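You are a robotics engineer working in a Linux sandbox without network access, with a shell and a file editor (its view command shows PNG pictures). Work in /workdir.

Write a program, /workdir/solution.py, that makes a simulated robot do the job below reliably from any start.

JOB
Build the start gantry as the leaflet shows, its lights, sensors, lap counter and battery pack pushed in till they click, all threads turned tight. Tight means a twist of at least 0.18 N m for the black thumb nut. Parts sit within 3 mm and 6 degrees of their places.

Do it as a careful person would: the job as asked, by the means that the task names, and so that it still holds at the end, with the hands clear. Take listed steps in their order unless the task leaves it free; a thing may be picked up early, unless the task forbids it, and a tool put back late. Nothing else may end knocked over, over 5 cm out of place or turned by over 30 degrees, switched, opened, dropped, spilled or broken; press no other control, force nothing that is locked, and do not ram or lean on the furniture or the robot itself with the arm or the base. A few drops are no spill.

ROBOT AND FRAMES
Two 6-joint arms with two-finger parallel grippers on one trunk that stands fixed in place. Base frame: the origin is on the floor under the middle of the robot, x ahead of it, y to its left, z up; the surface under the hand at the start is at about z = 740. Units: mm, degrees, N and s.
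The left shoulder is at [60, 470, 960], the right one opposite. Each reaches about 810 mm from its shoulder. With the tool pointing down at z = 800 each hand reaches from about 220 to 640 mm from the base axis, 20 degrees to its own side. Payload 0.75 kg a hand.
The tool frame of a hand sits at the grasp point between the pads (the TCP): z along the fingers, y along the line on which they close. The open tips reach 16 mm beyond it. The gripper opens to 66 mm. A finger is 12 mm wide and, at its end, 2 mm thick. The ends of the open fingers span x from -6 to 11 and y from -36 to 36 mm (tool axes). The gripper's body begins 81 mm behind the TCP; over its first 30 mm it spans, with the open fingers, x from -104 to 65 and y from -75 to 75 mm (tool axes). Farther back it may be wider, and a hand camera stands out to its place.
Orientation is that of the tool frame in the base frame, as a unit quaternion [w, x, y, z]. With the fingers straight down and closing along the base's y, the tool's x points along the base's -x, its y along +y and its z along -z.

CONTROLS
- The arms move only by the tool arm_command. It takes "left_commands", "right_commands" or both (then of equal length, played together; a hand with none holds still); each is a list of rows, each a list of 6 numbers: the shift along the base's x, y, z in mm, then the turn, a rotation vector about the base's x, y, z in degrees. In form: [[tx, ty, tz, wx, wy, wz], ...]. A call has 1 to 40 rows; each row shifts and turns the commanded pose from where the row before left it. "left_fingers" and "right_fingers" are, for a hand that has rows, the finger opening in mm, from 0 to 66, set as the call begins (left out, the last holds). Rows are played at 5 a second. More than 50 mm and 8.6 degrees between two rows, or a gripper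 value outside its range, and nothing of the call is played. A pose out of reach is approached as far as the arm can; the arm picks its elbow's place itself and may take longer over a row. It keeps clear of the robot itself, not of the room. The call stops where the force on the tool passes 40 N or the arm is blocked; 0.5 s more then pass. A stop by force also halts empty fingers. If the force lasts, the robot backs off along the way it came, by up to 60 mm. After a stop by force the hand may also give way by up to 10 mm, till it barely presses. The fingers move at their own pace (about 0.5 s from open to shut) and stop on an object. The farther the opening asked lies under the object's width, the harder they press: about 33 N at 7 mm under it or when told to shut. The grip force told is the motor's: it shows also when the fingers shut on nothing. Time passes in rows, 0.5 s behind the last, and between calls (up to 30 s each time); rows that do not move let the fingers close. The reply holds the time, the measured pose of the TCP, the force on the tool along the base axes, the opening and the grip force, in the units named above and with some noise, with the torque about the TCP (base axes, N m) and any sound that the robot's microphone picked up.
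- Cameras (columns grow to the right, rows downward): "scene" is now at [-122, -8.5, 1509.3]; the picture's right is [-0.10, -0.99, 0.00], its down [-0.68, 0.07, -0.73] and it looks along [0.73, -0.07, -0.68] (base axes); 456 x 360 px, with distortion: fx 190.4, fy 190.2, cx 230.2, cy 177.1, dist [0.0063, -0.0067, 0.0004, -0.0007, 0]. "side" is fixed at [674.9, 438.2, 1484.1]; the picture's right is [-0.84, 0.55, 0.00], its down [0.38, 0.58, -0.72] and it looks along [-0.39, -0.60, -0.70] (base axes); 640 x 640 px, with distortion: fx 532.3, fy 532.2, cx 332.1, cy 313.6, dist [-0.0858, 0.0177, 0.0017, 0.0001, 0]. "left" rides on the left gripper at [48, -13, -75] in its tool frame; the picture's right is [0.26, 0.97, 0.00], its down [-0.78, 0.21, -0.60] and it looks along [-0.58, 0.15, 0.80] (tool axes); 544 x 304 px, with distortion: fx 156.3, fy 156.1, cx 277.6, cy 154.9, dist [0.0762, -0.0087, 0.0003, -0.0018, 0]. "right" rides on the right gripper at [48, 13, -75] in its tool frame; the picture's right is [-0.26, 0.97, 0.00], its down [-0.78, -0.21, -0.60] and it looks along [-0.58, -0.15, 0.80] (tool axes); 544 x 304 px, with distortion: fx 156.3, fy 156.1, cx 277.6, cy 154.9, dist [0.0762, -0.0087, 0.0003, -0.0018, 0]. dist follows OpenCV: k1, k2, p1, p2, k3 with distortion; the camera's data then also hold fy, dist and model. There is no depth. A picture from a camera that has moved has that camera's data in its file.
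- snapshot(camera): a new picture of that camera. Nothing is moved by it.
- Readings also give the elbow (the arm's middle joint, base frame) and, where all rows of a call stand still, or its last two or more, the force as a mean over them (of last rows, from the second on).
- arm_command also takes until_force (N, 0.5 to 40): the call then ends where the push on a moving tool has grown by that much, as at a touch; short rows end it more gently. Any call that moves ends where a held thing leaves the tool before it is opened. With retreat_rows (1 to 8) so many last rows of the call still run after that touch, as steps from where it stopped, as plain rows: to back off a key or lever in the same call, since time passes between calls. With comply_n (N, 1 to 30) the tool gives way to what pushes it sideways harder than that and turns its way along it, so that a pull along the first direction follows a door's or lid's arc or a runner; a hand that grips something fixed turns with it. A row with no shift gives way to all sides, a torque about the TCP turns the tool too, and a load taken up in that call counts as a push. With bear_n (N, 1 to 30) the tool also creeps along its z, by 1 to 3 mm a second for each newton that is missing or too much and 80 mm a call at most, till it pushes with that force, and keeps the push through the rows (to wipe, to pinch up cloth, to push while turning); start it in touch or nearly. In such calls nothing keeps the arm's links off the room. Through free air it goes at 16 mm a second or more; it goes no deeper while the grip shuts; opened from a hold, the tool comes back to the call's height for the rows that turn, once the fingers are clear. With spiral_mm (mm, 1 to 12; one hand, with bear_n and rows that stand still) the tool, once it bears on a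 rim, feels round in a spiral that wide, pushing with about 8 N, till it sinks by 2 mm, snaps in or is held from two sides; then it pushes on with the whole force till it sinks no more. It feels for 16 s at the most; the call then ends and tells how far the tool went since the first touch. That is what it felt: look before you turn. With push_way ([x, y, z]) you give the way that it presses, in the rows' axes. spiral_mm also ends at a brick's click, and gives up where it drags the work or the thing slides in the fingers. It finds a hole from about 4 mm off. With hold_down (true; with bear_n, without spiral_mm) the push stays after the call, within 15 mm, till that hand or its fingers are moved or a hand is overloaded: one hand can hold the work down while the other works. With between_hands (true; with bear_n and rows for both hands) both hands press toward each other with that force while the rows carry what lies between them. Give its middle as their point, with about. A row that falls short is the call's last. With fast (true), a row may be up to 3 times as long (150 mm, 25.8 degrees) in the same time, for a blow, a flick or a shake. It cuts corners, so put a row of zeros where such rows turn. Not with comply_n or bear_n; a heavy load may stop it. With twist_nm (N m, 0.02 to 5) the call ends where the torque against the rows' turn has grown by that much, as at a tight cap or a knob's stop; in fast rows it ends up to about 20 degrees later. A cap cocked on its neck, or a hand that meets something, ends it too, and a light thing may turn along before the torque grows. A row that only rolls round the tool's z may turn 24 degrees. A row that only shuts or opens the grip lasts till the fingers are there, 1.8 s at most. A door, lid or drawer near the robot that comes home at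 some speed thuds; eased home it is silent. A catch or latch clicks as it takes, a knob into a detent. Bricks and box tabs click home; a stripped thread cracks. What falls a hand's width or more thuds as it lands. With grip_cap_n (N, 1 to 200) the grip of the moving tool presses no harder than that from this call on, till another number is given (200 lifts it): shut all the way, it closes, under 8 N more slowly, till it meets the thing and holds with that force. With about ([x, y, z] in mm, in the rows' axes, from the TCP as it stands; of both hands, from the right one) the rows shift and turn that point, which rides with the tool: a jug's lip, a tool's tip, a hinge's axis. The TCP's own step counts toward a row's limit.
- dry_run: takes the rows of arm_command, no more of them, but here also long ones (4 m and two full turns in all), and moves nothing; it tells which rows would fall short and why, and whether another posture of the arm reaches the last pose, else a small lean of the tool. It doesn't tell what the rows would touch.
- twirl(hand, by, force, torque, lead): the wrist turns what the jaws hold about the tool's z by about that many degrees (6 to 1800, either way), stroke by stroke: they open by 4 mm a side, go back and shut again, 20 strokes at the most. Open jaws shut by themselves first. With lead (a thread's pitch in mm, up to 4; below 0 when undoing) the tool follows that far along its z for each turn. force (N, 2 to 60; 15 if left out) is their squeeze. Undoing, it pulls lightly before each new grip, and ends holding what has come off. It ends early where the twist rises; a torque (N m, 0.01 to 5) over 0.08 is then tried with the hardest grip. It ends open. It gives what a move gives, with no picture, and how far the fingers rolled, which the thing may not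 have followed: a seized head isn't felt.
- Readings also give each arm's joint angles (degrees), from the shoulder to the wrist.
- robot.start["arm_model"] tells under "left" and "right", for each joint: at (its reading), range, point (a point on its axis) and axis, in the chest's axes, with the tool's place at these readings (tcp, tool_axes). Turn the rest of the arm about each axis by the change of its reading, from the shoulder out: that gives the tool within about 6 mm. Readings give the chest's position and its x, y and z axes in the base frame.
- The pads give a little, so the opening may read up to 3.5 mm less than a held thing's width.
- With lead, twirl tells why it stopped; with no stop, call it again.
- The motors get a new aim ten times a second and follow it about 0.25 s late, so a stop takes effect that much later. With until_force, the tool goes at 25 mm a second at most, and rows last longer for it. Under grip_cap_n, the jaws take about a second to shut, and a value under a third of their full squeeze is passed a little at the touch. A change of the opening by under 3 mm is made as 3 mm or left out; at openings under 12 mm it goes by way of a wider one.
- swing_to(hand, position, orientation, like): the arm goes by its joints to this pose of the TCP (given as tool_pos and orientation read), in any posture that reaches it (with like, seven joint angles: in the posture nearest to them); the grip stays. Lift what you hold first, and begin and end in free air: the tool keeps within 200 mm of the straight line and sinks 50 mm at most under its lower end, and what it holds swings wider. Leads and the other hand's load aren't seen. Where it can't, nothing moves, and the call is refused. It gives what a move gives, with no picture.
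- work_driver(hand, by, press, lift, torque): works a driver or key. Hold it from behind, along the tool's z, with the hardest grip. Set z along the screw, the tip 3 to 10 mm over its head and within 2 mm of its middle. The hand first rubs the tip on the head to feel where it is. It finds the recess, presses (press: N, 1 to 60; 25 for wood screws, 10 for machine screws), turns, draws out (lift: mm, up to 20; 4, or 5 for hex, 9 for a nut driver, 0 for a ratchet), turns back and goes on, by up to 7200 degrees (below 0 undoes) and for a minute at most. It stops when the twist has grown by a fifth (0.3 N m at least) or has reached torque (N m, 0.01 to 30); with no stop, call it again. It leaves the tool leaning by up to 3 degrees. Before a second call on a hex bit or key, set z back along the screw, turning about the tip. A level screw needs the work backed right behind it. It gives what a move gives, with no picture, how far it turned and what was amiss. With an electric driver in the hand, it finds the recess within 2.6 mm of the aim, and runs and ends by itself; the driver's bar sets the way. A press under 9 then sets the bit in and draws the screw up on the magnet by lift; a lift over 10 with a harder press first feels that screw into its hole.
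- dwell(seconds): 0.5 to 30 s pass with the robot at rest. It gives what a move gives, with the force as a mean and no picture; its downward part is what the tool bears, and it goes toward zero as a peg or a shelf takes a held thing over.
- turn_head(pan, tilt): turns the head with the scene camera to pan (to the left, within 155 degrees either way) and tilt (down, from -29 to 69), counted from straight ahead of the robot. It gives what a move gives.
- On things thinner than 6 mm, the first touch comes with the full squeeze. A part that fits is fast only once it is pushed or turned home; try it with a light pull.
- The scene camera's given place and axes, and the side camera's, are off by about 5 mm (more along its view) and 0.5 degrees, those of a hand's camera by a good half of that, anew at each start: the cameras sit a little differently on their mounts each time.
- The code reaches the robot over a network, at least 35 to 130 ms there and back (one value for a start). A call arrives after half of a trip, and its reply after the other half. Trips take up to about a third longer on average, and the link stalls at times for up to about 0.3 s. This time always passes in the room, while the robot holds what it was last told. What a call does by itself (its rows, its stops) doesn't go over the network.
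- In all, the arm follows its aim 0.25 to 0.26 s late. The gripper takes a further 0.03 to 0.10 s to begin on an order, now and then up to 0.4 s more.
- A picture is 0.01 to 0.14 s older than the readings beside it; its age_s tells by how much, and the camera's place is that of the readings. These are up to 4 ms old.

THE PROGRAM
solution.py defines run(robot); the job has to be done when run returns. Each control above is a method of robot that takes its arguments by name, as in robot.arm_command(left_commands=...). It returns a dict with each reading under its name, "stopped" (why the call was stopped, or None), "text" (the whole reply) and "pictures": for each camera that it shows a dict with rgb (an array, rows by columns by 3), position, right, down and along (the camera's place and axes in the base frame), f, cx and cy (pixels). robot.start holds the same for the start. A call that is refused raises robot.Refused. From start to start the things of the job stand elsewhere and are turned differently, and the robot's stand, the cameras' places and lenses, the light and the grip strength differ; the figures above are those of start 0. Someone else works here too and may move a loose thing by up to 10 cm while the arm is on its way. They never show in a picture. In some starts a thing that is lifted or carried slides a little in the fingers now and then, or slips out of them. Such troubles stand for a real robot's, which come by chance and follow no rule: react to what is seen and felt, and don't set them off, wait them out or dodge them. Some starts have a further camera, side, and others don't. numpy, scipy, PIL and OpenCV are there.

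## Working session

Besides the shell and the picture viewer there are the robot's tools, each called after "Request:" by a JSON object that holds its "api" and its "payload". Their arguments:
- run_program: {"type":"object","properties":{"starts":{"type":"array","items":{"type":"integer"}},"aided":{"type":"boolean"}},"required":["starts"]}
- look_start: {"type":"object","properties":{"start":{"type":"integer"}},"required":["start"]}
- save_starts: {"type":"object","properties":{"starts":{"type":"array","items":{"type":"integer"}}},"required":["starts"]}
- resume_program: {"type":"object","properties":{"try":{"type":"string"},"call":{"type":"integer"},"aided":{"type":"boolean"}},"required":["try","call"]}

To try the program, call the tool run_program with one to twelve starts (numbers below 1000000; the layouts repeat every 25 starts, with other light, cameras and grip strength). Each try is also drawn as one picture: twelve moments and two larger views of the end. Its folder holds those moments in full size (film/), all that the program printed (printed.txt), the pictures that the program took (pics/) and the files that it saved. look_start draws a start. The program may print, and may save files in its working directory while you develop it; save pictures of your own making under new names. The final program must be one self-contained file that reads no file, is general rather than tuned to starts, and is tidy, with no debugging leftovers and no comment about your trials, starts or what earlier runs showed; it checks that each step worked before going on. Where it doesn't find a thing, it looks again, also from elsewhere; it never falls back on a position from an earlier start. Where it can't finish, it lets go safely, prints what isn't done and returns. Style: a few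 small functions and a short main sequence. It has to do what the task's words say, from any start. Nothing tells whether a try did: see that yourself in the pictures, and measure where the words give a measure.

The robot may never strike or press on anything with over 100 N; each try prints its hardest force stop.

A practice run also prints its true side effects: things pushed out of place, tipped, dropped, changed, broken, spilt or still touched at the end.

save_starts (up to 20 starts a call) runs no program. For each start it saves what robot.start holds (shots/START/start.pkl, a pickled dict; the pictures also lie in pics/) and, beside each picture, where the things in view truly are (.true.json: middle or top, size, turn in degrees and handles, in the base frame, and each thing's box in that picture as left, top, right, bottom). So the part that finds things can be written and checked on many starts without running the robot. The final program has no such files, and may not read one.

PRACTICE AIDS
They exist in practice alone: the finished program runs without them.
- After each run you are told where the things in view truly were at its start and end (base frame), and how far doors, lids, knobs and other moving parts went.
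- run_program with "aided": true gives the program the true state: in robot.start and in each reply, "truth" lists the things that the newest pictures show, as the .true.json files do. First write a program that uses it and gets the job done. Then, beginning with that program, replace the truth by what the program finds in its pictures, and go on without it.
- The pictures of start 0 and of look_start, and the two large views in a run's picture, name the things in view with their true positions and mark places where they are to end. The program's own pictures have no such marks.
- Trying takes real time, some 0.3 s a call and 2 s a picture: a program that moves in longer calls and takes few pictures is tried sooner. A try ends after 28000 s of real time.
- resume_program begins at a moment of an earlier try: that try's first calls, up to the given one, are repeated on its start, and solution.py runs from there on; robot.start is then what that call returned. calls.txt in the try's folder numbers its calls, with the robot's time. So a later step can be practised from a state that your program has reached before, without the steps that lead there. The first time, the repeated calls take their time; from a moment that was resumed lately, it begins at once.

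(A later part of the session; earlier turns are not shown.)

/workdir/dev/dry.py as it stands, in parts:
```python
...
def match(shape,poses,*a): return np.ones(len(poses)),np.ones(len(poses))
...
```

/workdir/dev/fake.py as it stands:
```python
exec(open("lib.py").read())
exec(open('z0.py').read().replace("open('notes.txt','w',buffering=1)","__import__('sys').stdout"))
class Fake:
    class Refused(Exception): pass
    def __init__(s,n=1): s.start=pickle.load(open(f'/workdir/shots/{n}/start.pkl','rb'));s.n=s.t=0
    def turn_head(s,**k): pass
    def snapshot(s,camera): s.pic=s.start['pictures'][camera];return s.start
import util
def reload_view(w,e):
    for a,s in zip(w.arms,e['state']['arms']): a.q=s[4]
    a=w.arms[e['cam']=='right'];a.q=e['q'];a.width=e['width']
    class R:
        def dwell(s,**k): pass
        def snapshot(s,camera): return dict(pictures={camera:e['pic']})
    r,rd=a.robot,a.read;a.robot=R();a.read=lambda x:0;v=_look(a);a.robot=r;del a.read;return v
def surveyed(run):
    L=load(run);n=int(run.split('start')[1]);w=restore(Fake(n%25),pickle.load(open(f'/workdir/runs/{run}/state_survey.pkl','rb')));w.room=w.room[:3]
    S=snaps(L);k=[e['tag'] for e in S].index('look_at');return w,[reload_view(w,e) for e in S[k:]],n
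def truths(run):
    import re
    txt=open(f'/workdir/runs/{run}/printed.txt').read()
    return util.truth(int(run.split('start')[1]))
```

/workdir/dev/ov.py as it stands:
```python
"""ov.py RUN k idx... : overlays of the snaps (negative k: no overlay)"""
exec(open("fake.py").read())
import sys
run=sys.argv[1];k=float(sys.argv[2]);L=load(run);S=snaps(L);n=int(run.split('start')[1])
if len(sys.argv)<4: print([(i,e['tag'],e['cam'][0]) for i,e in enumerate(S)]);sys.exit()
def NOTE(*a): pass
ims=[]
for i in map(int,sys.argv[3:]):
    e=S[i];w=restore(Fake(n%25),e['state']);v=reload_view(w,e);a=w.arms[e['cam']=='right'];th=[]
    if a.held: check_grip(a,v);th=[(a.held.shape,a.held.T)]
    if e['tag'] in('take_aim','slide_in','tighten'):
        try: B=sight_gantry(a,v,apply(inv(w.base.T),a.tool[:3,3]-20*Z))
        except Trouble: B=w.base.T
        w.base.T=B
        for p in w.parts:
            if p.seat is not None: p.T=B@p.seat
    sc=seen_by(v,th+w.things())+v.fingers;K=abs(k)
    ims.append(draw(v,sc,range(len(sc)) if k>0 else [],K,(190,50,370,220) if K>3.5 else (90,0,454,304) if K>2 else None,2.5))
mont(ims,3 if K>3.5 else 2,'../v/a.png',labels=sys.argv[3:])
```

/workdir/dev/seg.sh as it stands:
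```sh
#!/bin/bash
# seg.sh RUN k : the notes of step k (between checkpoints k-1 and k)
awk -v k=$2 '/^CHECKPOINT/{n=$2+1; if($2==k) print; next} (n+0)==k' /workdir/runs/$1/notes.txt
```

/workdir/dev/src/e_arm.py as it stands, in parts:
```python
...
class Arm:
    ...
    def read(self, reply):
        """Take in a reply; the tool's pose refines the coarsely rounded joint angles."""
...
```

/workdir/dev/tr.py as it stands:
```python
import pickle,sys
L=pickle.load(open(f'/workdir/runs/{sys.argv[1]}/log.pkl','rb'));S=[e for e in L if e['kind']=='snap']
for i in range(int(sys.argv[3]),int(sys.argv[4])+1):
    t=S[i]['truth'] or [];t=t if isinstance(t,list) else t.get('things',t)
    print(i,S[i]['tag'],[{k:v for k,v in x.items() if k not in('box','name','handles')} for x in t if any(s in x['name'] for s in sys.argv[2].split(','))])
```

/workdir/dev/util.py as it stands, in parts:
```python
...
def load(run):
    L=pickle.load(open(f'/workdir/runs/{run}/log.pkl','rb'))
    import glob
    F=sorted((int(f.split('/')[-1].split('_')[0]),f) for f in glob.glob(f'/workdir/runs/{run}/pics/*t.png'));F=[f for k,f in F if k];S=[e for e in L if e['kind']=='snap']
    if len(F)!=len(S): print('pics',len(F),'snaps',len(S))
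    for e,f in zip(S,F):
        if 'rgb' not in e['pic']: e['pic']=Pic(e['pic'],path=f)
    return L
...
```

```bash
cd /workdir/dev; for r in /workdir/runs/026_*; do echo "$r snaps: $(grep -c 'heard.*snap' $r/notes.txt)  other: $(grep '||' $r/notes.txt | grep -v 'heard: snap' | sed 's/[0-9.]\+//g' | sort | uniq -c | tr '\n' ';' | cut -c1-400)"; done; ./seg.sh 026_start154 12 | cut -c1-170 | head -150
```

```text
/workdir/runs/026_start150 snaps: 7  other:       1       || stopped in row  (right hand): the held thing left the tool; the commanded pose is now the measured one;      1       || stopped in row  (right hand): the torque grew by the amount asked; the commanded pose is now the measured one;
/workdir/runs/026_start151 snaps: 7  other:       3       || stopped in row  (left hand): the torque grew by the amount asked; the commanded pose is now the measured one;      1       || stopped in row  (right hand): the held thing left the tool; the commanded pose is now the measured one;      1       || stopped in row  (right hand): the torque grew by the amount asked; the commanded pose is now the measured one;
/workdir/runs/026_start152 snaps: 7  other:       3       || stopped in row  (left hand): the torque grew by the amount asked; the commanded pose is now the measured one;
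/workdir/runs/026_start153 snaps: 7  other:       1       || stopped in row  (right hand): the held thing left the tool; the commanded pose is now the measured one;      1       || stopped in row  (right hand): the torque grew by the amount asked; the commanded pose is now the measured one;
/workdir/runs/026_start154 snaps: 7  other:       1       || stopped in row  (left hand): the torque grew by the amount asked; the commanded pose is now the measured one;      1       || stopped in row  (right hand): the torque grew by the amount asked; the commanded pose is now the measured one;
/workdir/runs/026_start155 snaps: 7  other: 
/workdir/runs/026_start156 snaps: 7  other:       3       || stopped in row  (left hand): the torque grew by the amount asked; the commanded pose is now the measured one;      1       || stopped in row  (right hand): the torque grew by the amount asked; the commanded pose is now the measured one;
/workdir/runs/026_start157 snaps: 7  other:       1       || stopped in row  (left hand): the held thing left the tool; the commanded pose is now the measured one;      1       || stopped in row  (left hand): the torque grew by the amount asked; the commanded pose is now the measured one;      1       || stopped in row  (right hand): the held thing left the tool; the commanded pose is now the measured one;      4       || stopped in row  (r
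/workdir/runs/026_start162 snaps: 7  other:       1       || stopped in row  (left hand): the held thing left the tool; the commanded pose is now the measured one;      5       || stopped in row  (left hand): the torque grew by the amount asked; the commanded pose is now the measured one;      2       || stopped in row  (right hand): the torque grew by the amount asked; the commanded pose is now the measured one;
/workdir/runs/026_start164 snaps: 7  other:       2       || stopped in row  (left hand): the torque grew by the amount asked; the commanded pose is now the measured one;      2       || stopped in row  (right hand): the torque grew by the amount asked; the commanded pose is now the measured one;
/workdir/runs/026_start166 snaps: 7  other:       8       || stopped in row  (left hand): the torque grew by the amount asked; the commanded pose is now the measured one;      1       || stopped in row  (right hand): the held thing left the tool; the commanded pose is now the measured one;      1       || stopped in row  (right hand): the torque grew by the amount asked; the commanded pose is now the measured one;
/workdir/runs/026_start169 snaps: 7  other:       3       || stopped in row  (right hand): the torque grew by the amount asked; the commanded pose is now the measured one;
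plan battery pack 9.27 right 48.00 [269.0, -90.0, 748.7]
 # 118 call 832 t 1804.70
pick battery pack right lean 15.01 0.91 1.31 [0.6, -1.1, 2.0, 0.2, 0.1, 0.0]
    settle [0.6, 0.6, -0.3, 0.1, -0.0, 0.2]
    settle [-0.8, -0.3, -0.8, -0.0, -0.0, -0.2]
  miss [-0.4, -1.6, -0.6, 0.1, -0.1, -0.3]
  miss [0.3, -0.2, 0.3, 0.1, -0.1, -0.5]
  width 46.80 48.00
plan battery pack 6.90 right 47.80 [269.0, -90.0, 748.7]
 # 119 call 845 t 1835.00
  grip [0.86, 0.71] [-0.2, -0.1, 0.0, -0.8, -2.0, 0.3]
    settle [-0.3, 1.0, -0.0, 0.2, 0.2, 0.1]
  down [-1.2, -1.0, -0.8, -0.2, 0.2, 0.2]
plan battery pack 3.71 right 26.50 None
 # 120 call 856 t 1853.30
pick battery pack right lean 44.25 0.94 1.11 [-0.9, -0.6, -0.8, -0.4, -0.7, 0.1]
    settle [-0.6, 1.0, -1.0, 0.0, -0.1, 0.3]
    settle [1.8, -0.4, 1.1, 0.0, -0.2, -0.3]
    settle [0.3, 0.2, 0.7, -0.1, 0.2, 0.1]
  miss [0.9, -0.1, 1.2, -0.0, -0.0, 0.1]
  miss [1.2, 0.1, -0.4, -0.0, -0.1, -0.1]
  width 25.20 26.50
plan battery pack 0.64 right 26.20 None
 # 121 call 869 t 1881.20
  grip [0.61, 0.64] [2.2, -0.7, 6.7, -0.2, 26.8, 0.2]
  gantry 0.92 [0.8, -0.7, -0.4, -0.1, -0.5, -0.0]
    then 0.93 [-0.0, -0.0, 0.2, -0.0, 0.0, -0.0]
  aim [21.2, -1.7, 39.5] 42.97 [0.5, -26.1, -0.4] [-0.3, 0.3, -0.5]
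    settle [0.5, 1.1, -1.1, 0.1, -0.2, 0.1]
    settle [-0.2, -0.3, 1.0, 0.1, 0.1, -0.1]
 # 122 call 873 t 1888.60
  grip [0.76, 0.34] [0.9, 0.6, -1.5, 0.2, 0.0, 0.2]
  gantry 0.98 [0.2, 0.1, -0.1, -0.2, -0.5, -0.0]
    then 0.97 [-0.1, -0.0, 0.2, -0.0, 0.0, -0.0]
  aim [0.3, -0.4, 20.1] 20.10 [0.1, -0.1, 0.1] [1.0, 2.1, 2.3]
  probe [0.1, 0.2, 1.7, 0.1, -0.4, 0.3] [-0.7, -0.3, 10.1]
 # 123 call 876 t 1892.00
  grip [0.77, 0.41] [0.2, 0.1, -0.5, 0.1, -0.2, -0.1]
  gantry 0.96 [0.2, -0.2, -0.1, -0.2, -0.5, -0.0]
    then 0.96 [0.0, -0.0, 0.1, -0.0, 0.0, 0.0]
  aim [0.2, 0.6, 11.6] 11.66 [0.2, -0.2, 0.4] [-1.3, 0.4, 9.7]
  feed 3.93 [3.0, 0.4, 6.1, 0.5, -0.8, 0.5] [-0.9, -1.8, 14.6]
  wiggled [-0.3, -0.4, -1.5, -0.0, 0.1, 0.1] [0.5, 0.6, 2.2]
  feed -2.00 [-2.0, 2.1, 1.7, 0.2, 0.0, 0.2] [-4.2, -1.0, 9.8]
  push 6 [-5.5, 2.6, -5.5, -0.2, 0.3, 0.3] [-3.9, 0.1, 7.9]
  push 11 [-8.6, 1.7, -9.3, -0.5, 1.1, 0.3] [-4.1, 0.6, 8.0]
  push 16 [-12.2, -0.6, -14.0, -1.1, 1.7, 0.6] [-3.5, 2.6, 9.7]
  push 21 [-12.6, -0.7, -14.5, -0.9, 1.7, 0.4] [-4.9, -1.6, 17.7]
  push 26 [-12.7, -0.9, -14.7, -0.9, 1.9, 0.1] [-7.4, -3.8, 22.9]
  push 31 [-12.9, -1.0, -15.1, -0.9, 1.9, -0.0] [-6.9, -2.1, 27.9]
  push 36 [-13.1, -1.3, -15.4, -0.9, 1.9, -0.1] [-3.0, -0.1, 31.0]
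 # 124 call 889 t 1909.50
  grip [0.67, 0.45] [2.7, 0.2, -2.7, 0.2, -1.4, -0.1]
  gantry 0.98 [-0.3, -0.2, -0.0, -0.3, -0.4, 0.0]
    then 0.98 [-0.0, 0.0, 0.0, -0.0, -0.0, -0.0]
  aim [-13.8, -1.4, -13.2] -12.63 [-0.7, 3.2, -0.0] [0.8, 1.3, 0.0]
** not home -12.63
  feed -2.00 [-11.1, 0.9, -10.5, -0.7, 1.2, 0.3] [-7.3, -2.3, 1.4]
  push 6 [-11.0, 0.8, -12.3, -0.7, 1.2, 0.3] [-3.4, 0.1, 2.1]
  push 11 [-11.2, 0.6, -12.4, -0.9, 1.3, 0.5] [-3.4, -0.6, 5.3]
  push 16 [-11.3, 0.4, -12.5, -0.8, 1.5, 0.5] [-4.6, -0.9, 13.5]
  push 21 [-11.2, 0.2, -12.5, -0.8, 1.6, 0.3] [-4.4, -0.9, 20.0]
  push 26 [-11.2, -0.0, -12.6, -0.7, 1.6, 0.1] [-4.0, -0.3, 25.3]
  push 31 [-11.3, -0.1, -12.8, -0.7, 1.6, 0.1] [-3.7, 0.7, 29.7]
  push 36 [-11.4, -0.3, -13.3, -0.6, 1.9, 0.1] [-6.1, -4.2, 34.8]
 # 125 call 901 t 1923.40
  grip [0.7, 0.4] [0.8, 0.1, -1.6, 0.0, 0.0, 0.1]
  gantry 0.98 [0.3, 0.1, 0.1, -0.3, -0.4, 0.0]
    then 0.98 [-0.0, -0.0, 0.0, -0.0, -0.0, 0.0]
  aim [-13.1, 0.0, -12.3] -11.95 [-0.6, 1.7, 0.0] [-0.4, 1.0, 2.1]
** not home -11.95
    settle [-0.3, -0.3, -0.1, -0.2, 0.1, -0.1]
  feed -2.00 [-11.4, 2.6, -10.0, -0.9, 1.2, 0.8] [-6.3, -1.7, -0.3]
  push 6 [-11.3, 1.7, -11.7, -1.0, 1.3, 0.7] [-3.6, -1.4, 1.3]
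  push 11 [-11.2, 1.5, -11.7, -0.9, 1.4, 0.5] [-5.3, -2.2, 6.6]
  push 16 [-11.3, 1.3, -11.8, -0.8, 1.4, 0.3] [-3.6, -0.4, 12.7]
  push 21 [-11.2, 1.2, -11.8, -0.7, 1.5, 0.2] [-4.9, -1.0, 21.0]
  push 26 [-11.4, 0.9, -12.0, -0.7, 1.5, 0.1] [-5.4, -2.2, 25.7]
  push 31 [-11.4, 0.7, -12.3, -0.6, 1.7, 0.2] [-3.6, -1.4, 27.7]
  push 36 [-11.4, 0.4, -12.8, -0.7, 1.6, -0.1] [-4.3, -1.2, 33.8]
 # 126 call 916 t 1943.10
  grip [0.67, 0.4] [0.1, -0.4, -0.6, -0.2, 0.0, -0.1]
  gantry 0.97 [0.1, 0.0, 0.2, -0.4, -0.4, 0.1]
    then 0.97 [-0.0, 0.0, 0.0, -0.0, -0.0, -0.0]
  aim [-13.4, 1.2, -13.1] -12.69 [-0.9, 1.5, 0.0] [0.6, 1.3, -0.6]
** not home -12.69
  feed -2.00 [-11.9, 2.2, -10.8, -0.8, 1.3, 0.5] [-3.5, 4.3, 0.3]
  push 6 [-11.9, 2.0, -12.5, -0.9, 1.4, 0.7] [-2.4, 2.1, 1.2]
  push 11 [-12.0, 1.5, -12.6, -0.9, 1.5, 0.9] [-1.8, 3.5, 5.5]
  push 16 [-12.0, 1.0, -12.9, -0.8, 1.6, 0.7] [-2.3, 2.2, 11.1]
  push 21 [-11.9, 0.7, -12.8, -0.7, 1.5, 0.4] [0.1, 4.2, 17.1]
  push 26 [-11.8, 0.5, -12.8, -0.7, 1.5, 0.4] [-3.6, 0.7, 22.1]
  push 31 [-11.7, 0.5, -12.7, -0.6, 1.8, 0.2] [-5.3, -2.7, 27.5]
  push 36 [-11.8, 0.3, -13.1, -0.7, 1.7, 0.0] [-4.4, -1.3, 33.8]
 # 127 call 928 t 1957.40
  grip [0.69, 0.43] [0.1, -0.0, -0.1, -0.0, 0.2, 0.1]
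  gantry 0.97 [0.2, -0.0, 0.1, -0.3, -0.4, 0.0]
    then 0.97 [-0.0, -0.0, 0.0, -0.0, -0.0, -0.0]
  aim [-13.6, 0.7, -13.7] -13.31 [-0.7, 1.4, 0.1] [0.2, 1.6, -1.2]
** not home -13.31
** TROUBLE the battery pack does not go home
plan battery pack 3.33 right 26.40 None
 # 128 call 934 t 1966.10
  grip [0.75, 0.42] [-0.3, -0.0, 0.5, -0.1, -0.4, 0.3]
  gantry 0.95 [0.4, 0.5, -0.3, -0.1, -0.6, 0.1]
    then 0.95 [-0.1, -0.0, 0.2, -0.0, 0.0, -0.0]
  aim [-0.3, -0.9, 40.7] 40.79 [-0.1, 1.0, -0.3] [-0.3, -0.6, -1.0]
    settle [0.3, 1.5, 1.9, 0.2, -0.1, 0.1]
    settle [0.2, 0.0, -0.9, -0.1, 0.0, 0.0]
 # 129 call 938 t 1973.00
  grip [0.57, 0.41] [0.1, 0.0, -0.1, 0.1, -0.4, -0.2]
  gantry 0.96 [-0.0, -0.3, 0.0, -0.2, -0.5, -0.0]
    then 0.96 [0.0, -0.0, 0.1, -0.0, 0.0, -0.0]
  aim [-0.5, 0.2, 20.4] 20.50 [0.1, 0.3, 0.2] [0.3, 0.2, 2.7]
  probe [-0.3, -0.2, 0.2, 0.1, 0.3, 0.2] [0.8, 0.7, 3.0]
 # 130 call 941 t 1976.70
  grip [0.57, 0.34] [0.0, -0.0, -0.1, 0.0, 0.0, -0.0]
  gantry 0.96 [0.1, -0.1, 0.1, -0.2, -0.4, -0.0]
    then 0.96 [0.0, -0.0, 0.1, -0.0, 0.0, 0.0]
  aim [-0.7, -0.1, 9.3] 9.33 [0.0, 0.2, 0.3] [0.8, 0.3, 2.5]
  feed 3.67 [-1.3, -0.2, -0.5, -0.1, 0.3, 0.2] [-1.3, -0.3, 2.3]
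  feed -2.00 [-0.5, 0.4, 0.8, 0.0, 0.2, 0.3] [-0.8, 0.6, 5.8]
  push 6 [-4.4, 0.1, -5.2, -0.3, 0.5, 0.3] [-2.2, 0.2, 4.0]
  push 11 [-7.7, -0.3, -8.7, -0.7, 1.1, 0.3] [-1.1, 0.2, 6.7]
  push 16 [-10.5, 0.6, -11.7, -0.9, 1.6, 0.3] [-6.4, -1.5, 12.5]
  push 21 [-12.5, 1.0, -13.4, -1.1, 1.8, 0.4] [-3.8, 1.6, 16.0]
  push 26 [-12.6, 0.8, -13.5, -1.0, 2.0, 0.4] [-4.0, -0.8, 20.3]
  push 31 [-12.5, 0.7, -13.7, -1.1, 1.9, 0.3] [-4.8, -1.3, 29.2]
  push 36 [-12.7, 0.6, -13.9, -0.9, 2.0, 0.1] [-6.0, -2.5, 32.5]
 # 131 call 953 t 1990.60
  grip [0.69, 0.43] [-0.0, 0.1, -0.1, 0.0, -0.3, 0.0]
  gantry 0.97 [-0.2, -0.3, 0.0, -0.3, -0.4, 0.1]
    then 0.97 [-0.0, -0.0, 0.0, -0.0, -0.0, -0.0]
  aim [-14.5, 0.7, -14.5] -13.95 [-0.9, 2.3, 0.2] [0.6, 0.1, -2.0]
** not home -13.95
  feed -2.00 [-11.2, 2.2, -10.6, -0.7, 1.1, 0.9] [-2.0, 2.5, -4.0]
  push 6 [-11.2, -0.5, -12.6, -1.1, 1.6, 0.6] [-3.0, -0.4, -1.1]
  push 11 [-11.0, -0.9, -12.5, -1.1, 1.5, 0.6] [-2.3, 0.5, 4.5]
  push 16 [-12.2, -1.4, -13.6, -1.2, 1.9, 0.5] [-3.6, 0.4, 10.0]
  push 21 [-12.2, -1.5, -13.7, -1.0, 1.9, 0.2] [-3.2, 1.0, 17.3]
  push 26 [-12.3, -1.7, -13.8, -1.1, 2.0, -0.0] [-4.4, -4.0, 20.5]
  push 31 [-12.1, -1.7, -14.0, -1.1, 1.9, -0.1] [-4.8, 0.7, 27.4]
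  push 36 [-12.2, -1.9, -14.1, -1.1, 1.9, -0.2] [-5.1, -2.7, 32.8]
 # 132 call 965 t 2005.20
  grip [0.71, 0.34] [-0.0, 0.1, -0.1, 0.1, -0.5, -0.2]
  gantry 0.98 [0.1, 0.2, 0.0, -0.3, -0.4, 0.1]
    then 0.98 [-0.0, -0.0, 0.0, -0.0, -0.0, -0.0]
  aim [-14.8, -2.2, -14.8] -14.23 [-1.0, 2.5, 0.0] [0.5, 1.0, -2.0]
** not home -14.23
    settle [0.1, -0.6, -1.2, -0.2, 0.0, 0.1]
```

```bash
cd /workdir/dev; ./seg.sh 026_start154 12 | cut -c1-170 | tail -n +215; python tr.py 026_start154 batt 119 132 | cut -c1-250; python ov.py 026_start154 4 121 122 123 124 128 130
```

```text
    settle [-0.3, 1.0, 1.7, 0.3, 0.0, 0.0]
  probe [0.2, 0.6, 1.9, -0.1, -0.4, 0.0] [-8.4, -5.2, 10.8]
 # 143 call 1052 t 2172.30
  grip [0.72, 0.7] [-0.0, 0.0, -0.0, 0.1, -0.5, -0.2]
  gantry 0.94 [-0.1, 0.1, -0.3, -0.1, -0.3, 0.0]
    then 0.96 [-0.0, -0.0, 0.0, -0.0, -0.0, -0.0]
  aim [0.4, 0.4, 11.4] 11.43 [-0.1, -0.1, 0.2] [-6.8, -5.7, 10.9]
  feed 3.75 [0.0, 0.1, 1.9, 0.1, -0.3, -0.0] [-5.0, -7.0, 6.3]
      || heard: snap
  feed -2.00 [0.2, 0.1, 1.8, -0.0, -0.5, -0.1] [-6.7, -6.2, 10.4]
CHECKPOINT 12 call 1057 t 2179.90 cpu 212
119 set_down [{'centre': [291.0, -100.0, 782.0], 'size': [26.0, 18.0, 48.0], 'yaw': 43.0, 'tilt': 91, 'foot_top_z': [773.0, 791.0]}]
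120 pick [{'centre': [290.0, -99.0, 749.0], 'size': [26.0, 18.0, 48.0], 'yaw': 44.0, 'tilt': 90, 'foot_top_z': [740.0, 757.0]}]
121 take_aim [{'centre': [402.0, -216.0, 809.0], 'size': [26.0, 18.0, 48.0], 'yaw': 90.0, 'tilt': 1, 'foot_top_z': [785.0, 834.0]}]
122 take_aim [{'centre': [393.0, -214.0, 795.0], 'size': [26.0, 18.0, 48.0], 'yaw': 90.0, 'tilt': 27, 'foot_top_z': [770.0, 821.0]}]
123 take_aim [{'centre': [393.0, -213.0, 786.0], 'size': [26.0, 18.0, 48.0], 'yaw': 90.0, 'tilt': 27, 'foot_top_z': [761.0, 812.0]}]
124 take_aim [{'centre': [378.0, -213.0, 762.0], 'size': [26.0, 18.0, 48.0], 'yaw': 90.0, 'tilt': 43, 'foot_top_z': [739.0, 786.0]}]
125 take_aim [{'centre': [377.0, -212.0, 762.0], 'size': [26.0, 18.0, 48.0], 'yaw': 90.0, 'tilt': 45, 'foot_top_z': [739.0, 785.0]}]
126 take_aim [{'centre': [377.0, -211.0, 762.0], 'size': [26.0, 18.0, 48.0], 'yaw': 90.0, 'tilt': 46, 'foot_top_z': [739.0, 785.0]}]
127 take_aim [{'centre': [376.0, -211.0, 762.0], 'size': [26.0, 18.0, 48.0], 'yaw': 90.0, 'tilt': 48, 'foot_top_z': [739.0, 784.0]}]
128 take_aim [{'centre': [390.0, -214.0, 816.0], 'size': [26.0, 18.0, 48.0], 'yaw': 90.0, 'tilt': 47, 'foot_top_z': [793.0, 839.0]}]
129 take_aim [{'centre': [390.0, -213.0, 795.0], 'size': [26.0, 18.0, 48.0], 'yaw': 90.0, 'tilt': 46, 'foot_top_z': [772.0, 819.0]}]
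130 take_aim [{'centre': [389.0, -213.0, 784.0], 'size': [26.0, 18.0, 48.0], 'yaw': 90.0, 'tilt': 46, 'foot_top_z': [761.0, 807.0]}]
131 take_aim [{'centre': [376.0, -211.0, 762.0], 'size': [26.0, 18.0, 48.0], 'yaw': 90.0, 'tilt': 48, 'foot_top_z': [739.0, 784.0]}]
132 take_aim [{'centre': [376.0, -214.0, 761.0], 'size': [26.0, 18.0, 48.0], 'yaw': 90.0, 'tilt': 49, 'foot_top_z': [739.0, 784.0]}]
```

View /workdir/v/a.png

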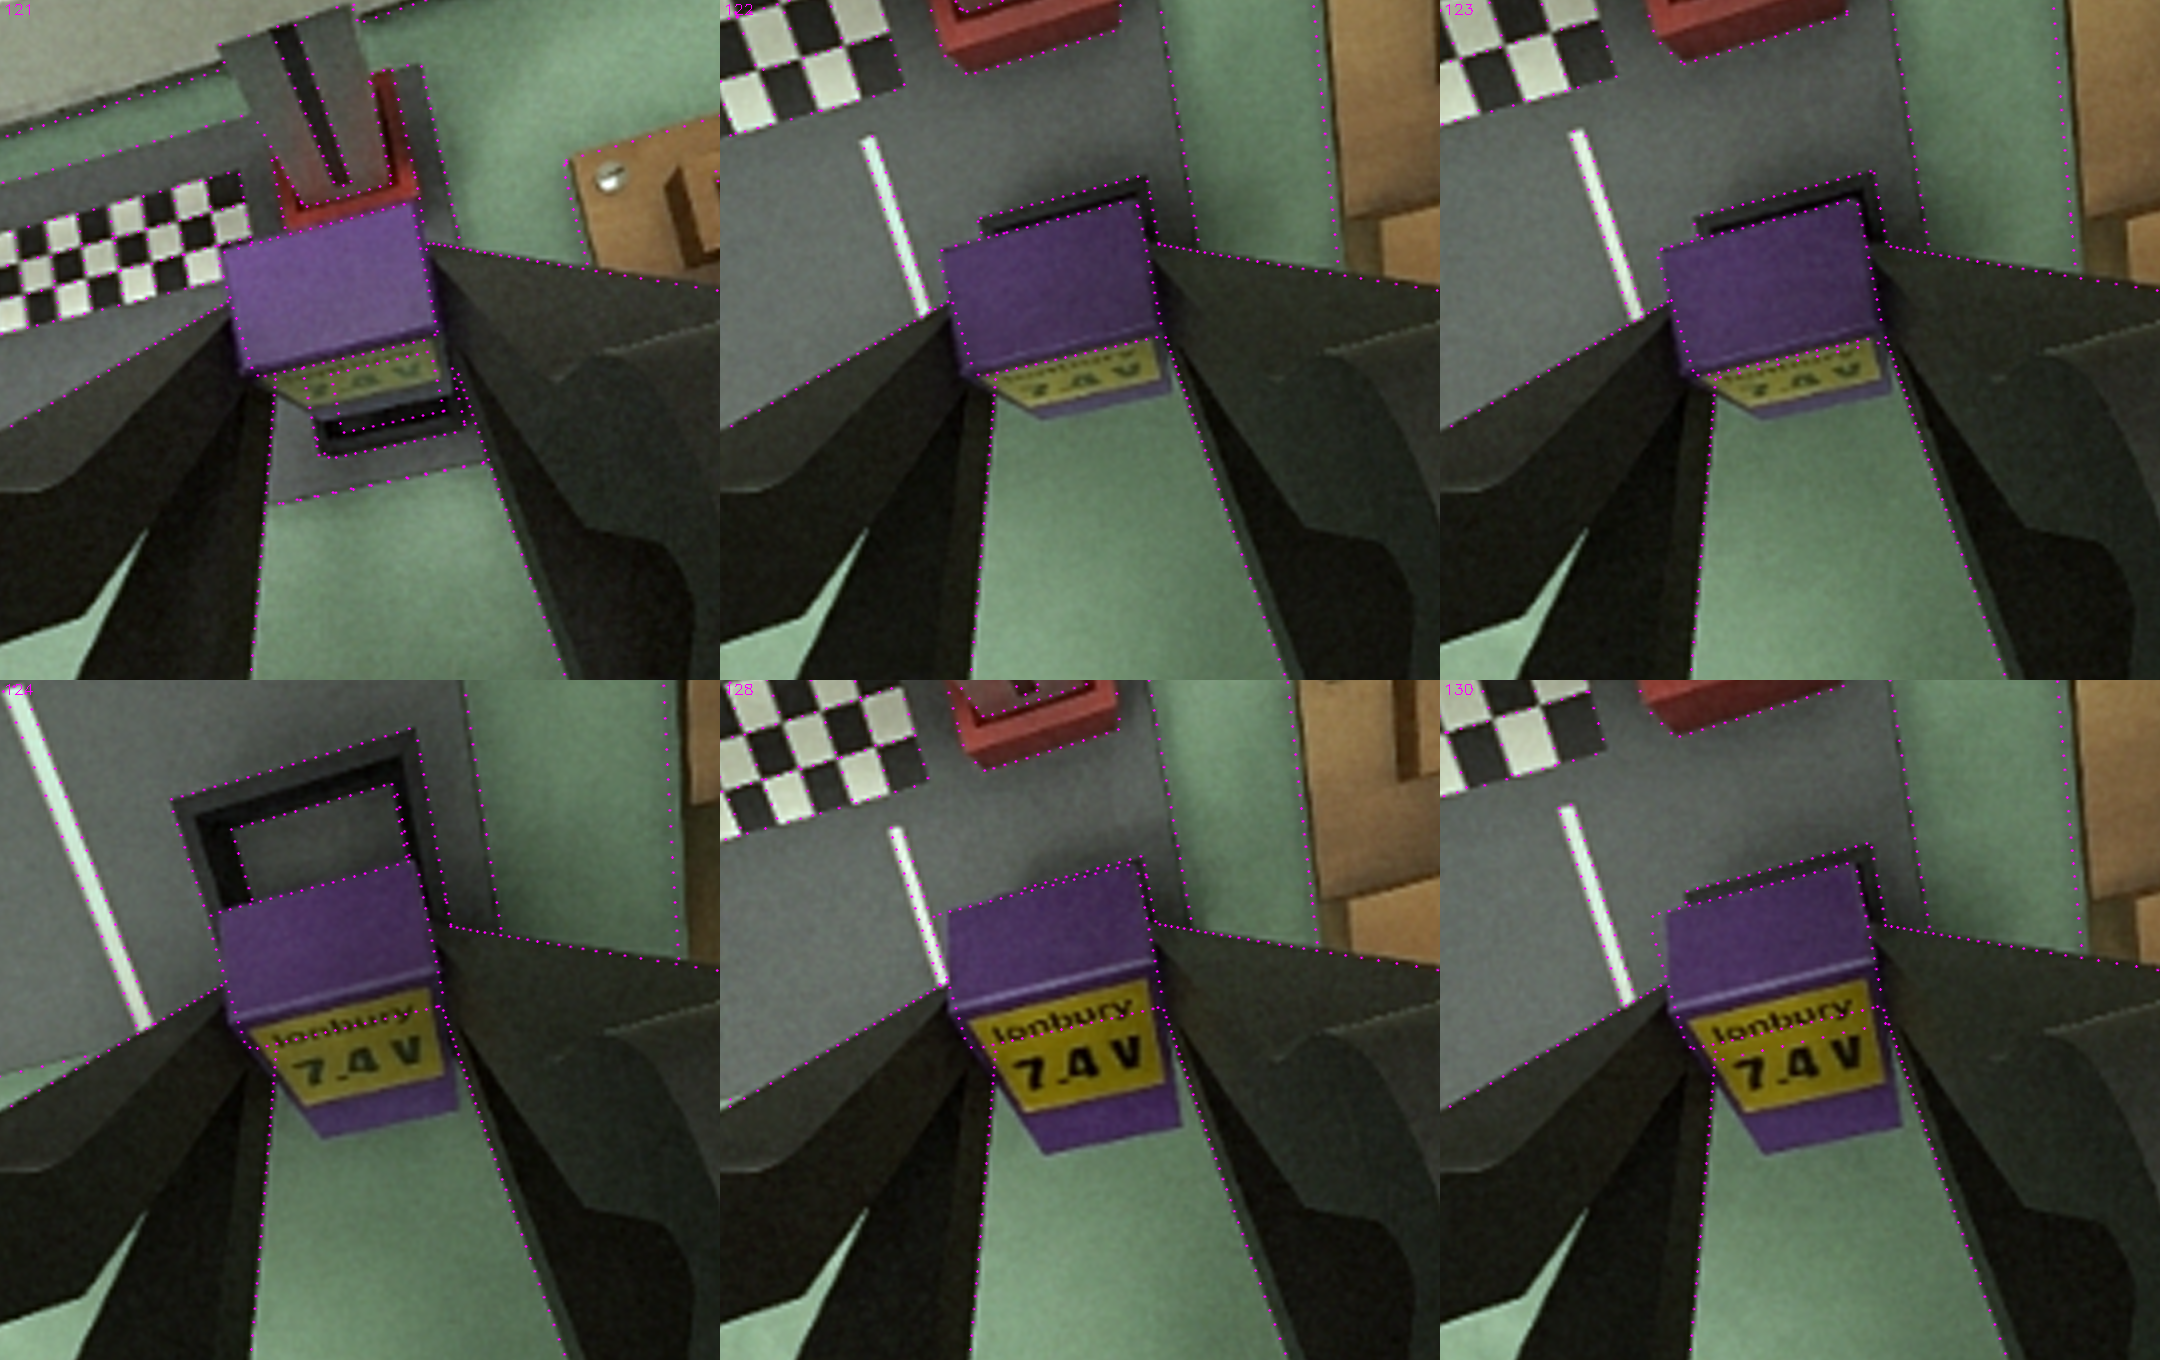

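```bash
cd /workdir/dev; cat > t60.py <<'E'
import re,sys,glob,pickle,numpy as np
for r in sorted(glob.glob('/workdir/runs/02[3-6]_*')):
    L=open(r+'/notes.txt').read().split('\n');S=[e for e in pickle.load(open(r+'/log.pkl','rb')) if e['kind']=='snap']
    name=None
    for i,l in enumerate(L):
        if l.startswith('plan'): name=l.split()[1:3]
        m=re.match(r'  grip \[([-\d.]+), ([-\d.]+)\] (\[.*\])',l)
        if m:
            a,b,d=float(m[1]),float(m[2]),np.array(eval(m[3]))
            if b>a or np.linalg.norm(d[:3])>3.5 or abs(d[4])>5:
                k=int(L[i-1].split()[1]);aim=[x for x in L[i:i+4] if x.startswith('  aim')]
                t=S[k]['truth'] or [];key={'post':'post','beam':'beam','thumb':'nut','lane':'sensor','lap':'counter','battery':'batt'}.get(name[0],name[0])
                print(r[-12:],k,name[0],a,b,d.tolist(),'|',aim and re.findall(r'\[[^]]*\]',aim[0])[1],[(x['centre'][2],x.get('tilt')) for x in t if key in x['name']])
E
python t60.py
```

```text
023_start127 53 post 0.77 0.66 [-1.6, 0.4, 6.5, 0.5, 3.5, 0.1] | [] [(799.0, 0), (819.0, 2)]
023_start127 135 battery 0.07 0.72 [-3.2, -0.3, 13.6, 0.8, 39.3, -0.0] | [] [(762.0, 50)]
023_start127 137 battery 0.47 0.23 [-0.4, 0.3, 4.2, 0.4, -0.4, 0.4] | [-0.5, 0.5, -0.5] [(806.0, 1)]
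023_start138 96 green 0.49 0.7 [-2.8, -0.0, 0.4, -0.2, -22.0, -0.1] | [-21.1, -7.1, 0.2] [(889.0, 23)]
024_start139 105 lane 0.71 0.71 [-0.6, 0.3, -2.5, 0.0, -15.8, -0.1] | [1.7, 9.7, 2.8] [(750.0, 90), (908.0, 11)]
024_start140 105 lap 0.77 0.66 [-2.7, -0.4, 2.9, 0.3, 6.3, -0.1] | [] [(779.0, 88)]
024_start141 37 post 0.81 0.24 [-1.2, -0.3, 4.1, -0.3, 1.2, 0.3] | [-0.2, -0.8, -0.5] [(839.0, 0), (799.0, 0)]
024_start141 69 thumb 0.84 0.45 [-1.8, -0.3, 3.1, -0.0, 1.2, 0.0] | [0.2, -0.0, -0.2] [(884.0, 1), (849.0, 0)]
024_start144 38 post 0.85 0.3 [-0.6, -0.2, 3.9, -0.1, 2.9, 0.0] | [-0.1, -2.9, -0.2] [(799.0, 0), (840.0, 2)]
024_start148 43 beam 0.95 0.85 [-0.7, 0.1, 4.0, -0.3, 0.2, 0.1] | [-0.1, 0.4, -0.5] [(880.0, 0)]
024_start148 113 lap 0.55 0.77 [0.1, 0.2, 4.7, 0.4, 1.4, 0.7] | [-0.1, 1.7, -1.2] [(798.0, 3)]
024_start149 90 yellow 0.9 0.57 [0.8, 0.4, -3.7, 0.0, -2.6, 0.0] | [-2.5, -1.2, 0.2] [(892.0, 3)]
026_start151 118 lap 0.67 0.26 [-2.9, 0.4, 2.5, 0.6, 3.2, 0.1] | [0.6, -3.2, 0.7] [(802.0, 3)]
026_start153 135 lap 0.63 0.65 [-1.0, 1.0, 5.4, 1.5, 8.0, -0.8] | [-9.1, 0.3, 0.9] [(777.0, 3)]
026_start154 56 thumb 0.73 0.58 [2.1, 0.1, -4.4, -0.0, -1.3, -0.0] | [-1.1, -1.4, -0.0] [(747.0, 0), (875.0, 0)]
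026_start154 121 battery 0.61 0.64 [2.2, -0.7, 6.7, -0.2, 26.8, 0.2] | [0.5, -26.1, -0.4] [(809.0, 1)]
026_start154 124 battery 0.67 0.45 [2.7, 0.2, -2.7, 0.2, -1.4, -0.1] | [-0.7, 3.2, -0.0] [(762.0, 43)]
026_start156 32 post 0.86 0.22 [0.3, 0.3, -0.5, -1.3, -6.6, -0.5] | [5.9, 1.6, 0.1] [(793.0, 0), (806.0, 7)]
026_start156 105 green 0.25 0.54 [-5.4, 0.4, -1.6, -0.2, 1.8, -0.4] | [-0.6, -2.1, 0.0] [(885.0, 6)]
026_start157 125 lap 0.6 0.51 [-1.0, 0.1, 6.7, 0.4, -3.3, -0.1] | [] [(795.0, 1)]
026_start164 130 lap 0.92 0.74 [0.2, 0.1, -1.0, 0.4, -7.6, -0.2] | [0.4, 6.7, -0.3] [(778.0, 7)]
026_start166 37 post 0.8 0.37 [-0.7, -0.3, 3.6, -0.6, 0.5, 0.0] | [-0.5, 0.9, -0.1] [(842.0, 1), (799.0, 0)]
026_start166 132 lap 0.91 0.65 [2.5, -0.0, 2.8, -0.1, 1.8, 0.1] | [] [(794.0, 1)]
026_start166 138 battery 0.42 0.8 [-3.0, -0.1, 8.5, 0.3, 25.5, 0.2] | [] [(769.0, 65)]
026_start166 140 battery 0.71 0.65 [-2.2, 0.1, 3.0, 0.5, -1.2, -0.3] | [0.0, 1.9, 0.7] [(805.0, 2)]
```

```bash
cd /workdir/dev; grep -n -B14 -A3 'out of reach' /workdir/runs/026_start154/notes.txt | cut -c1-170; for r in 151 152 155 157 164 166; do echo == $r; grep -B6 'TROUBLE' /workdir/runs/026_start$r/notes.txt | cut -c1-150; done
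```

```text
173-    settle [-0.2, -0.1, 0.2, -0.1, -0.1, 0.1]
174- # 53 call 267 t 523.50
175-  grip [0.86, 0.71] [0.1, -0.0, -0.1, -0.0, -0.1, -0.0]
176-  gantry 0.90 [-3.2, 2.1, 0.3, 0.1, -0.1, 0.6]
177-    then 0.93 [0.2, 0.2, 0.3, -0.0, 0.0, -0.1]
178-  aim [0.3, 0.5, 5.6] 5.67 [0.1, 0.4, -0.2] [0.7, -1.4, 2.6]
179-  probe [0.6, -1.6, 3.3, -0.6, -0.3, -0.0] [1.8, -0.8, 7.3]
180-  wiggled [2.1, -3.1, 3.4, -0.7, -0.3, -0.0] [4.3, -2.9, 9.6]
181- # 54 call 271 t 531.30
182-  grip [0.79, 0.63] [-0.1, 0.0, -0.1, -0.2, -3.7, -0.1]
183-  gantry 0.90 [2.1, -2.1, 1.5, 0.8, 0.6, -0.2]
184-    then 0.93 [0.1, 0.1, 0.2, -0.0, 0.0, -0.1]
185-  aim [-0.6, -0.7, -1.5] -1.18 [1.6, 1.1, 0.3] [4.2, -3.2, 10.3]
186-  first stroke 15
187:** TROUBLE a place is out of reach
188-plan thumb nut 0.18 left 25.20 None
189- # 55 call 276 t 538.60
190-  grip [0.81, 0.63] [-0.2, -0.0, 0.1, -0.1, -1.4, -0.0]
== 151
    then 0.96 [-0.0, 0.0, -0.0, 0.0, 0.0, -0.0]
  left 0.96 [-0.1, 0.1, -0.0, -0.1, 0.6, -0.0]
CHECKPOINT 3 call 236 t 457.40 cpu 72
plan thumb nut 1.13 left 26 None
 # 49 call 242 t 470.50
pick thumb nut left lean 15.00 0.00 -0.49 [0.0, 0.0, -0.3, -0.1, 0.2, -0.0]
** TROUBLE the thumb nut is not where it was
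== 152
  grip [0.84, 0.73] [0.3, 0.1, 0.3, -0.0, -0.7, -0.1]
    settle [1.4, 1.5, 0.2, 0.4, -0.4, 0.2]
  down [-1.1, -1.6, -0.1, -0.3, 0.4, 0.2]
plan lane sensor 4.93 right 20 None
 # 93 call 623 t 1339.80
pick lane sensor right lean 15.01 0.12 -0.06 [-0.4, 3.0, -0.2, -0.0, -0.0, -3.6]
** TROUBLE the lane sensor is not where it was
== 155
  gantry 0.86 [-0.0, 0.0, 1.1, -0.2, -0.1, 0.0]
  left 0.86 [-1.0, 0.1, -2.8, -0.1, 0.4, -0.2]
CHECKPOINT 2 call 182 t 375.90 cpu 65
plan beam 1.15 right 32 None
 # 41 call 188 t 384.20
pick beam right lean 15.11 0.05 -0.27 [-2.7, 0.5, -0.9, -0.2, -2.0, 2.5]
** TROUBLE the beam is not where it was
== 157
  grip [0.79, 0.39] [1.4, 0.3, -0.5, 0.0, 1.4, -0.3]
    settle [-0.9, 0.6, -1.1, 0.1, 0.2, 0.0]
  down [-1.1, -1.4, -0.1, -0.2, 0.3, -0.1]
plan lane sensor 3.60 right 20 None
 # 90 call 635 t 1386.20
pick lane sensor right lean 30.00 0.16 -0.02 [2.0, -0.5, -0.1, 0.0, -0.0, 5.3]
** TROUBLE the lane sensor is not where it was
--
  grip [0.78, 0.63] [-0.1, -0.0, -0.3, 0.9, -0.3, 1.3]
    settle [0.3, 1.1, 0.9, 0.3, -0.1, -0.1]
  down [-0.3, -0.2, -1.4, 0.0, 0.2, -0.1]
plan yellow light 3.06 right 22 None
 # 104 call 744 t 1601.50
pick yellow light right lean 34.01 0.13 -0.07 [1.7, 1.4, -0.0, 0.0, 0.0, -4.7]
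** TROUBLE the yellow light is not where it was
--
  grip [0.79, 0.69] [-0.8, -0.1, 0.5, 0.9, -0.6, 0.5]
    settle [-0.2, 1.2, -0.6, 0.2, -0.1, 0.1]
  down [-1.3, -2.0, -1.9, -0.6, 0.3, -0.1]
plan green light 3.06 right 22 None
 # 114 call 820 t 1761.70
pick green light right lean 34.01 0.16 -0.04 [-0.7, 1.0, 0.2, -0.0, 0.0, -5.4]
** TROUBLE the green light is not where it was
--
  grip [0.6, 0.51] [-1.0, 0.1, 6.7, 0.4, -3.3, -0.1]
    settle [-0.9, 0.5, 0.9, 0.2, -0.2, 0.1]
  down [0.7, 1.5, -0.8, 0.3, -0.4, 0.0]
plan lap counter 0.54 left 54 None
 # 126 call 916 t 1963.60
pick lap counter left lean 0.02 0.16 -0.13 [2.1, 0.4, 0.0, -0.0, -0.0, 0.4]
** TROUBLE the lap counter is not where it was
== 164
  grip [0.77, 0.68] [-0.0, 0.2, -1.8, -0.1, -0.5, 0.0]
    settle [0.2, -0.5, 0.1, 0.2, 0.1, 0.1]
  down [-1.8, 3.2, -0.2, 0.8, 0.4, 0.1]
plan thumb nut 1.18 right 26 None
 # 79 call 491 t 998.00
pick thumb nut right lean 0.00 0.00 -0.49 [0.0, 0.0, -0.0, 0.0, -0.0, 0.0]
** TROUBLE the thumb nut is not where it was
== 166
    then 0.97 [0.0, 0.1, 0.2, 0.0, 0.0, -0.1]
  left 0.97 [-0.1, 0.1, 1.0, -0.0, 0.5, -0.0]
CHECKPOINT 3 call 240 t 461.70 cpu 78
plan thumb nut 1.20 left 26 None
 # 48 call 246 t 475.10
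pick thumb nut left lean 0.00 0.02 -0.47 [-0.1, 0.9, 0.0, 0.1, -0.0, 0.1]
** TROUBLE the thumb nut is not where it was
--
 # 76 call 527 t 923.40
  gantry 0.88 [0.2, 0.1, 0.1, -0.3, -0.4, 0.0]
    then 0.88 [0.2, 0.0, 0.1, -0.0, -0.0, -0.1]
    settle [0.6, -1.8, 2.8, -0.4, -0.6, -0.1]
    settle [-0.6, 0.9, -2.3, 0.4, 0.1, -0.1]
  turned 0.07 24.30 [7.8, -8.1, -0.8] [-0.8, -0.9, 0.3, -0.4, -0.3, 0.8]
** TROUBLE the thumb nut does not get tight
--
 # 123 call 941 t 1839.80
pick lap counter right lean 17.71 0.83 1.29 [0.0, -1.1, -3.9, -0.0, 0.4, 0.3]
    settle [-0.8, 1.0, -0.1, -0.1, -0.3, 0.2]
    settle [0.8, -0.6, -0.4, 0.2, 0.3, -0.1]
  miss [1.2, -1.2, 0.8, 0.0, 0.0, -0.3]
  miss [-0.4, -1.0, -8.4, -0.3, -0.0, 0.4]
** TROUBLE the lap counter is not where it was
```

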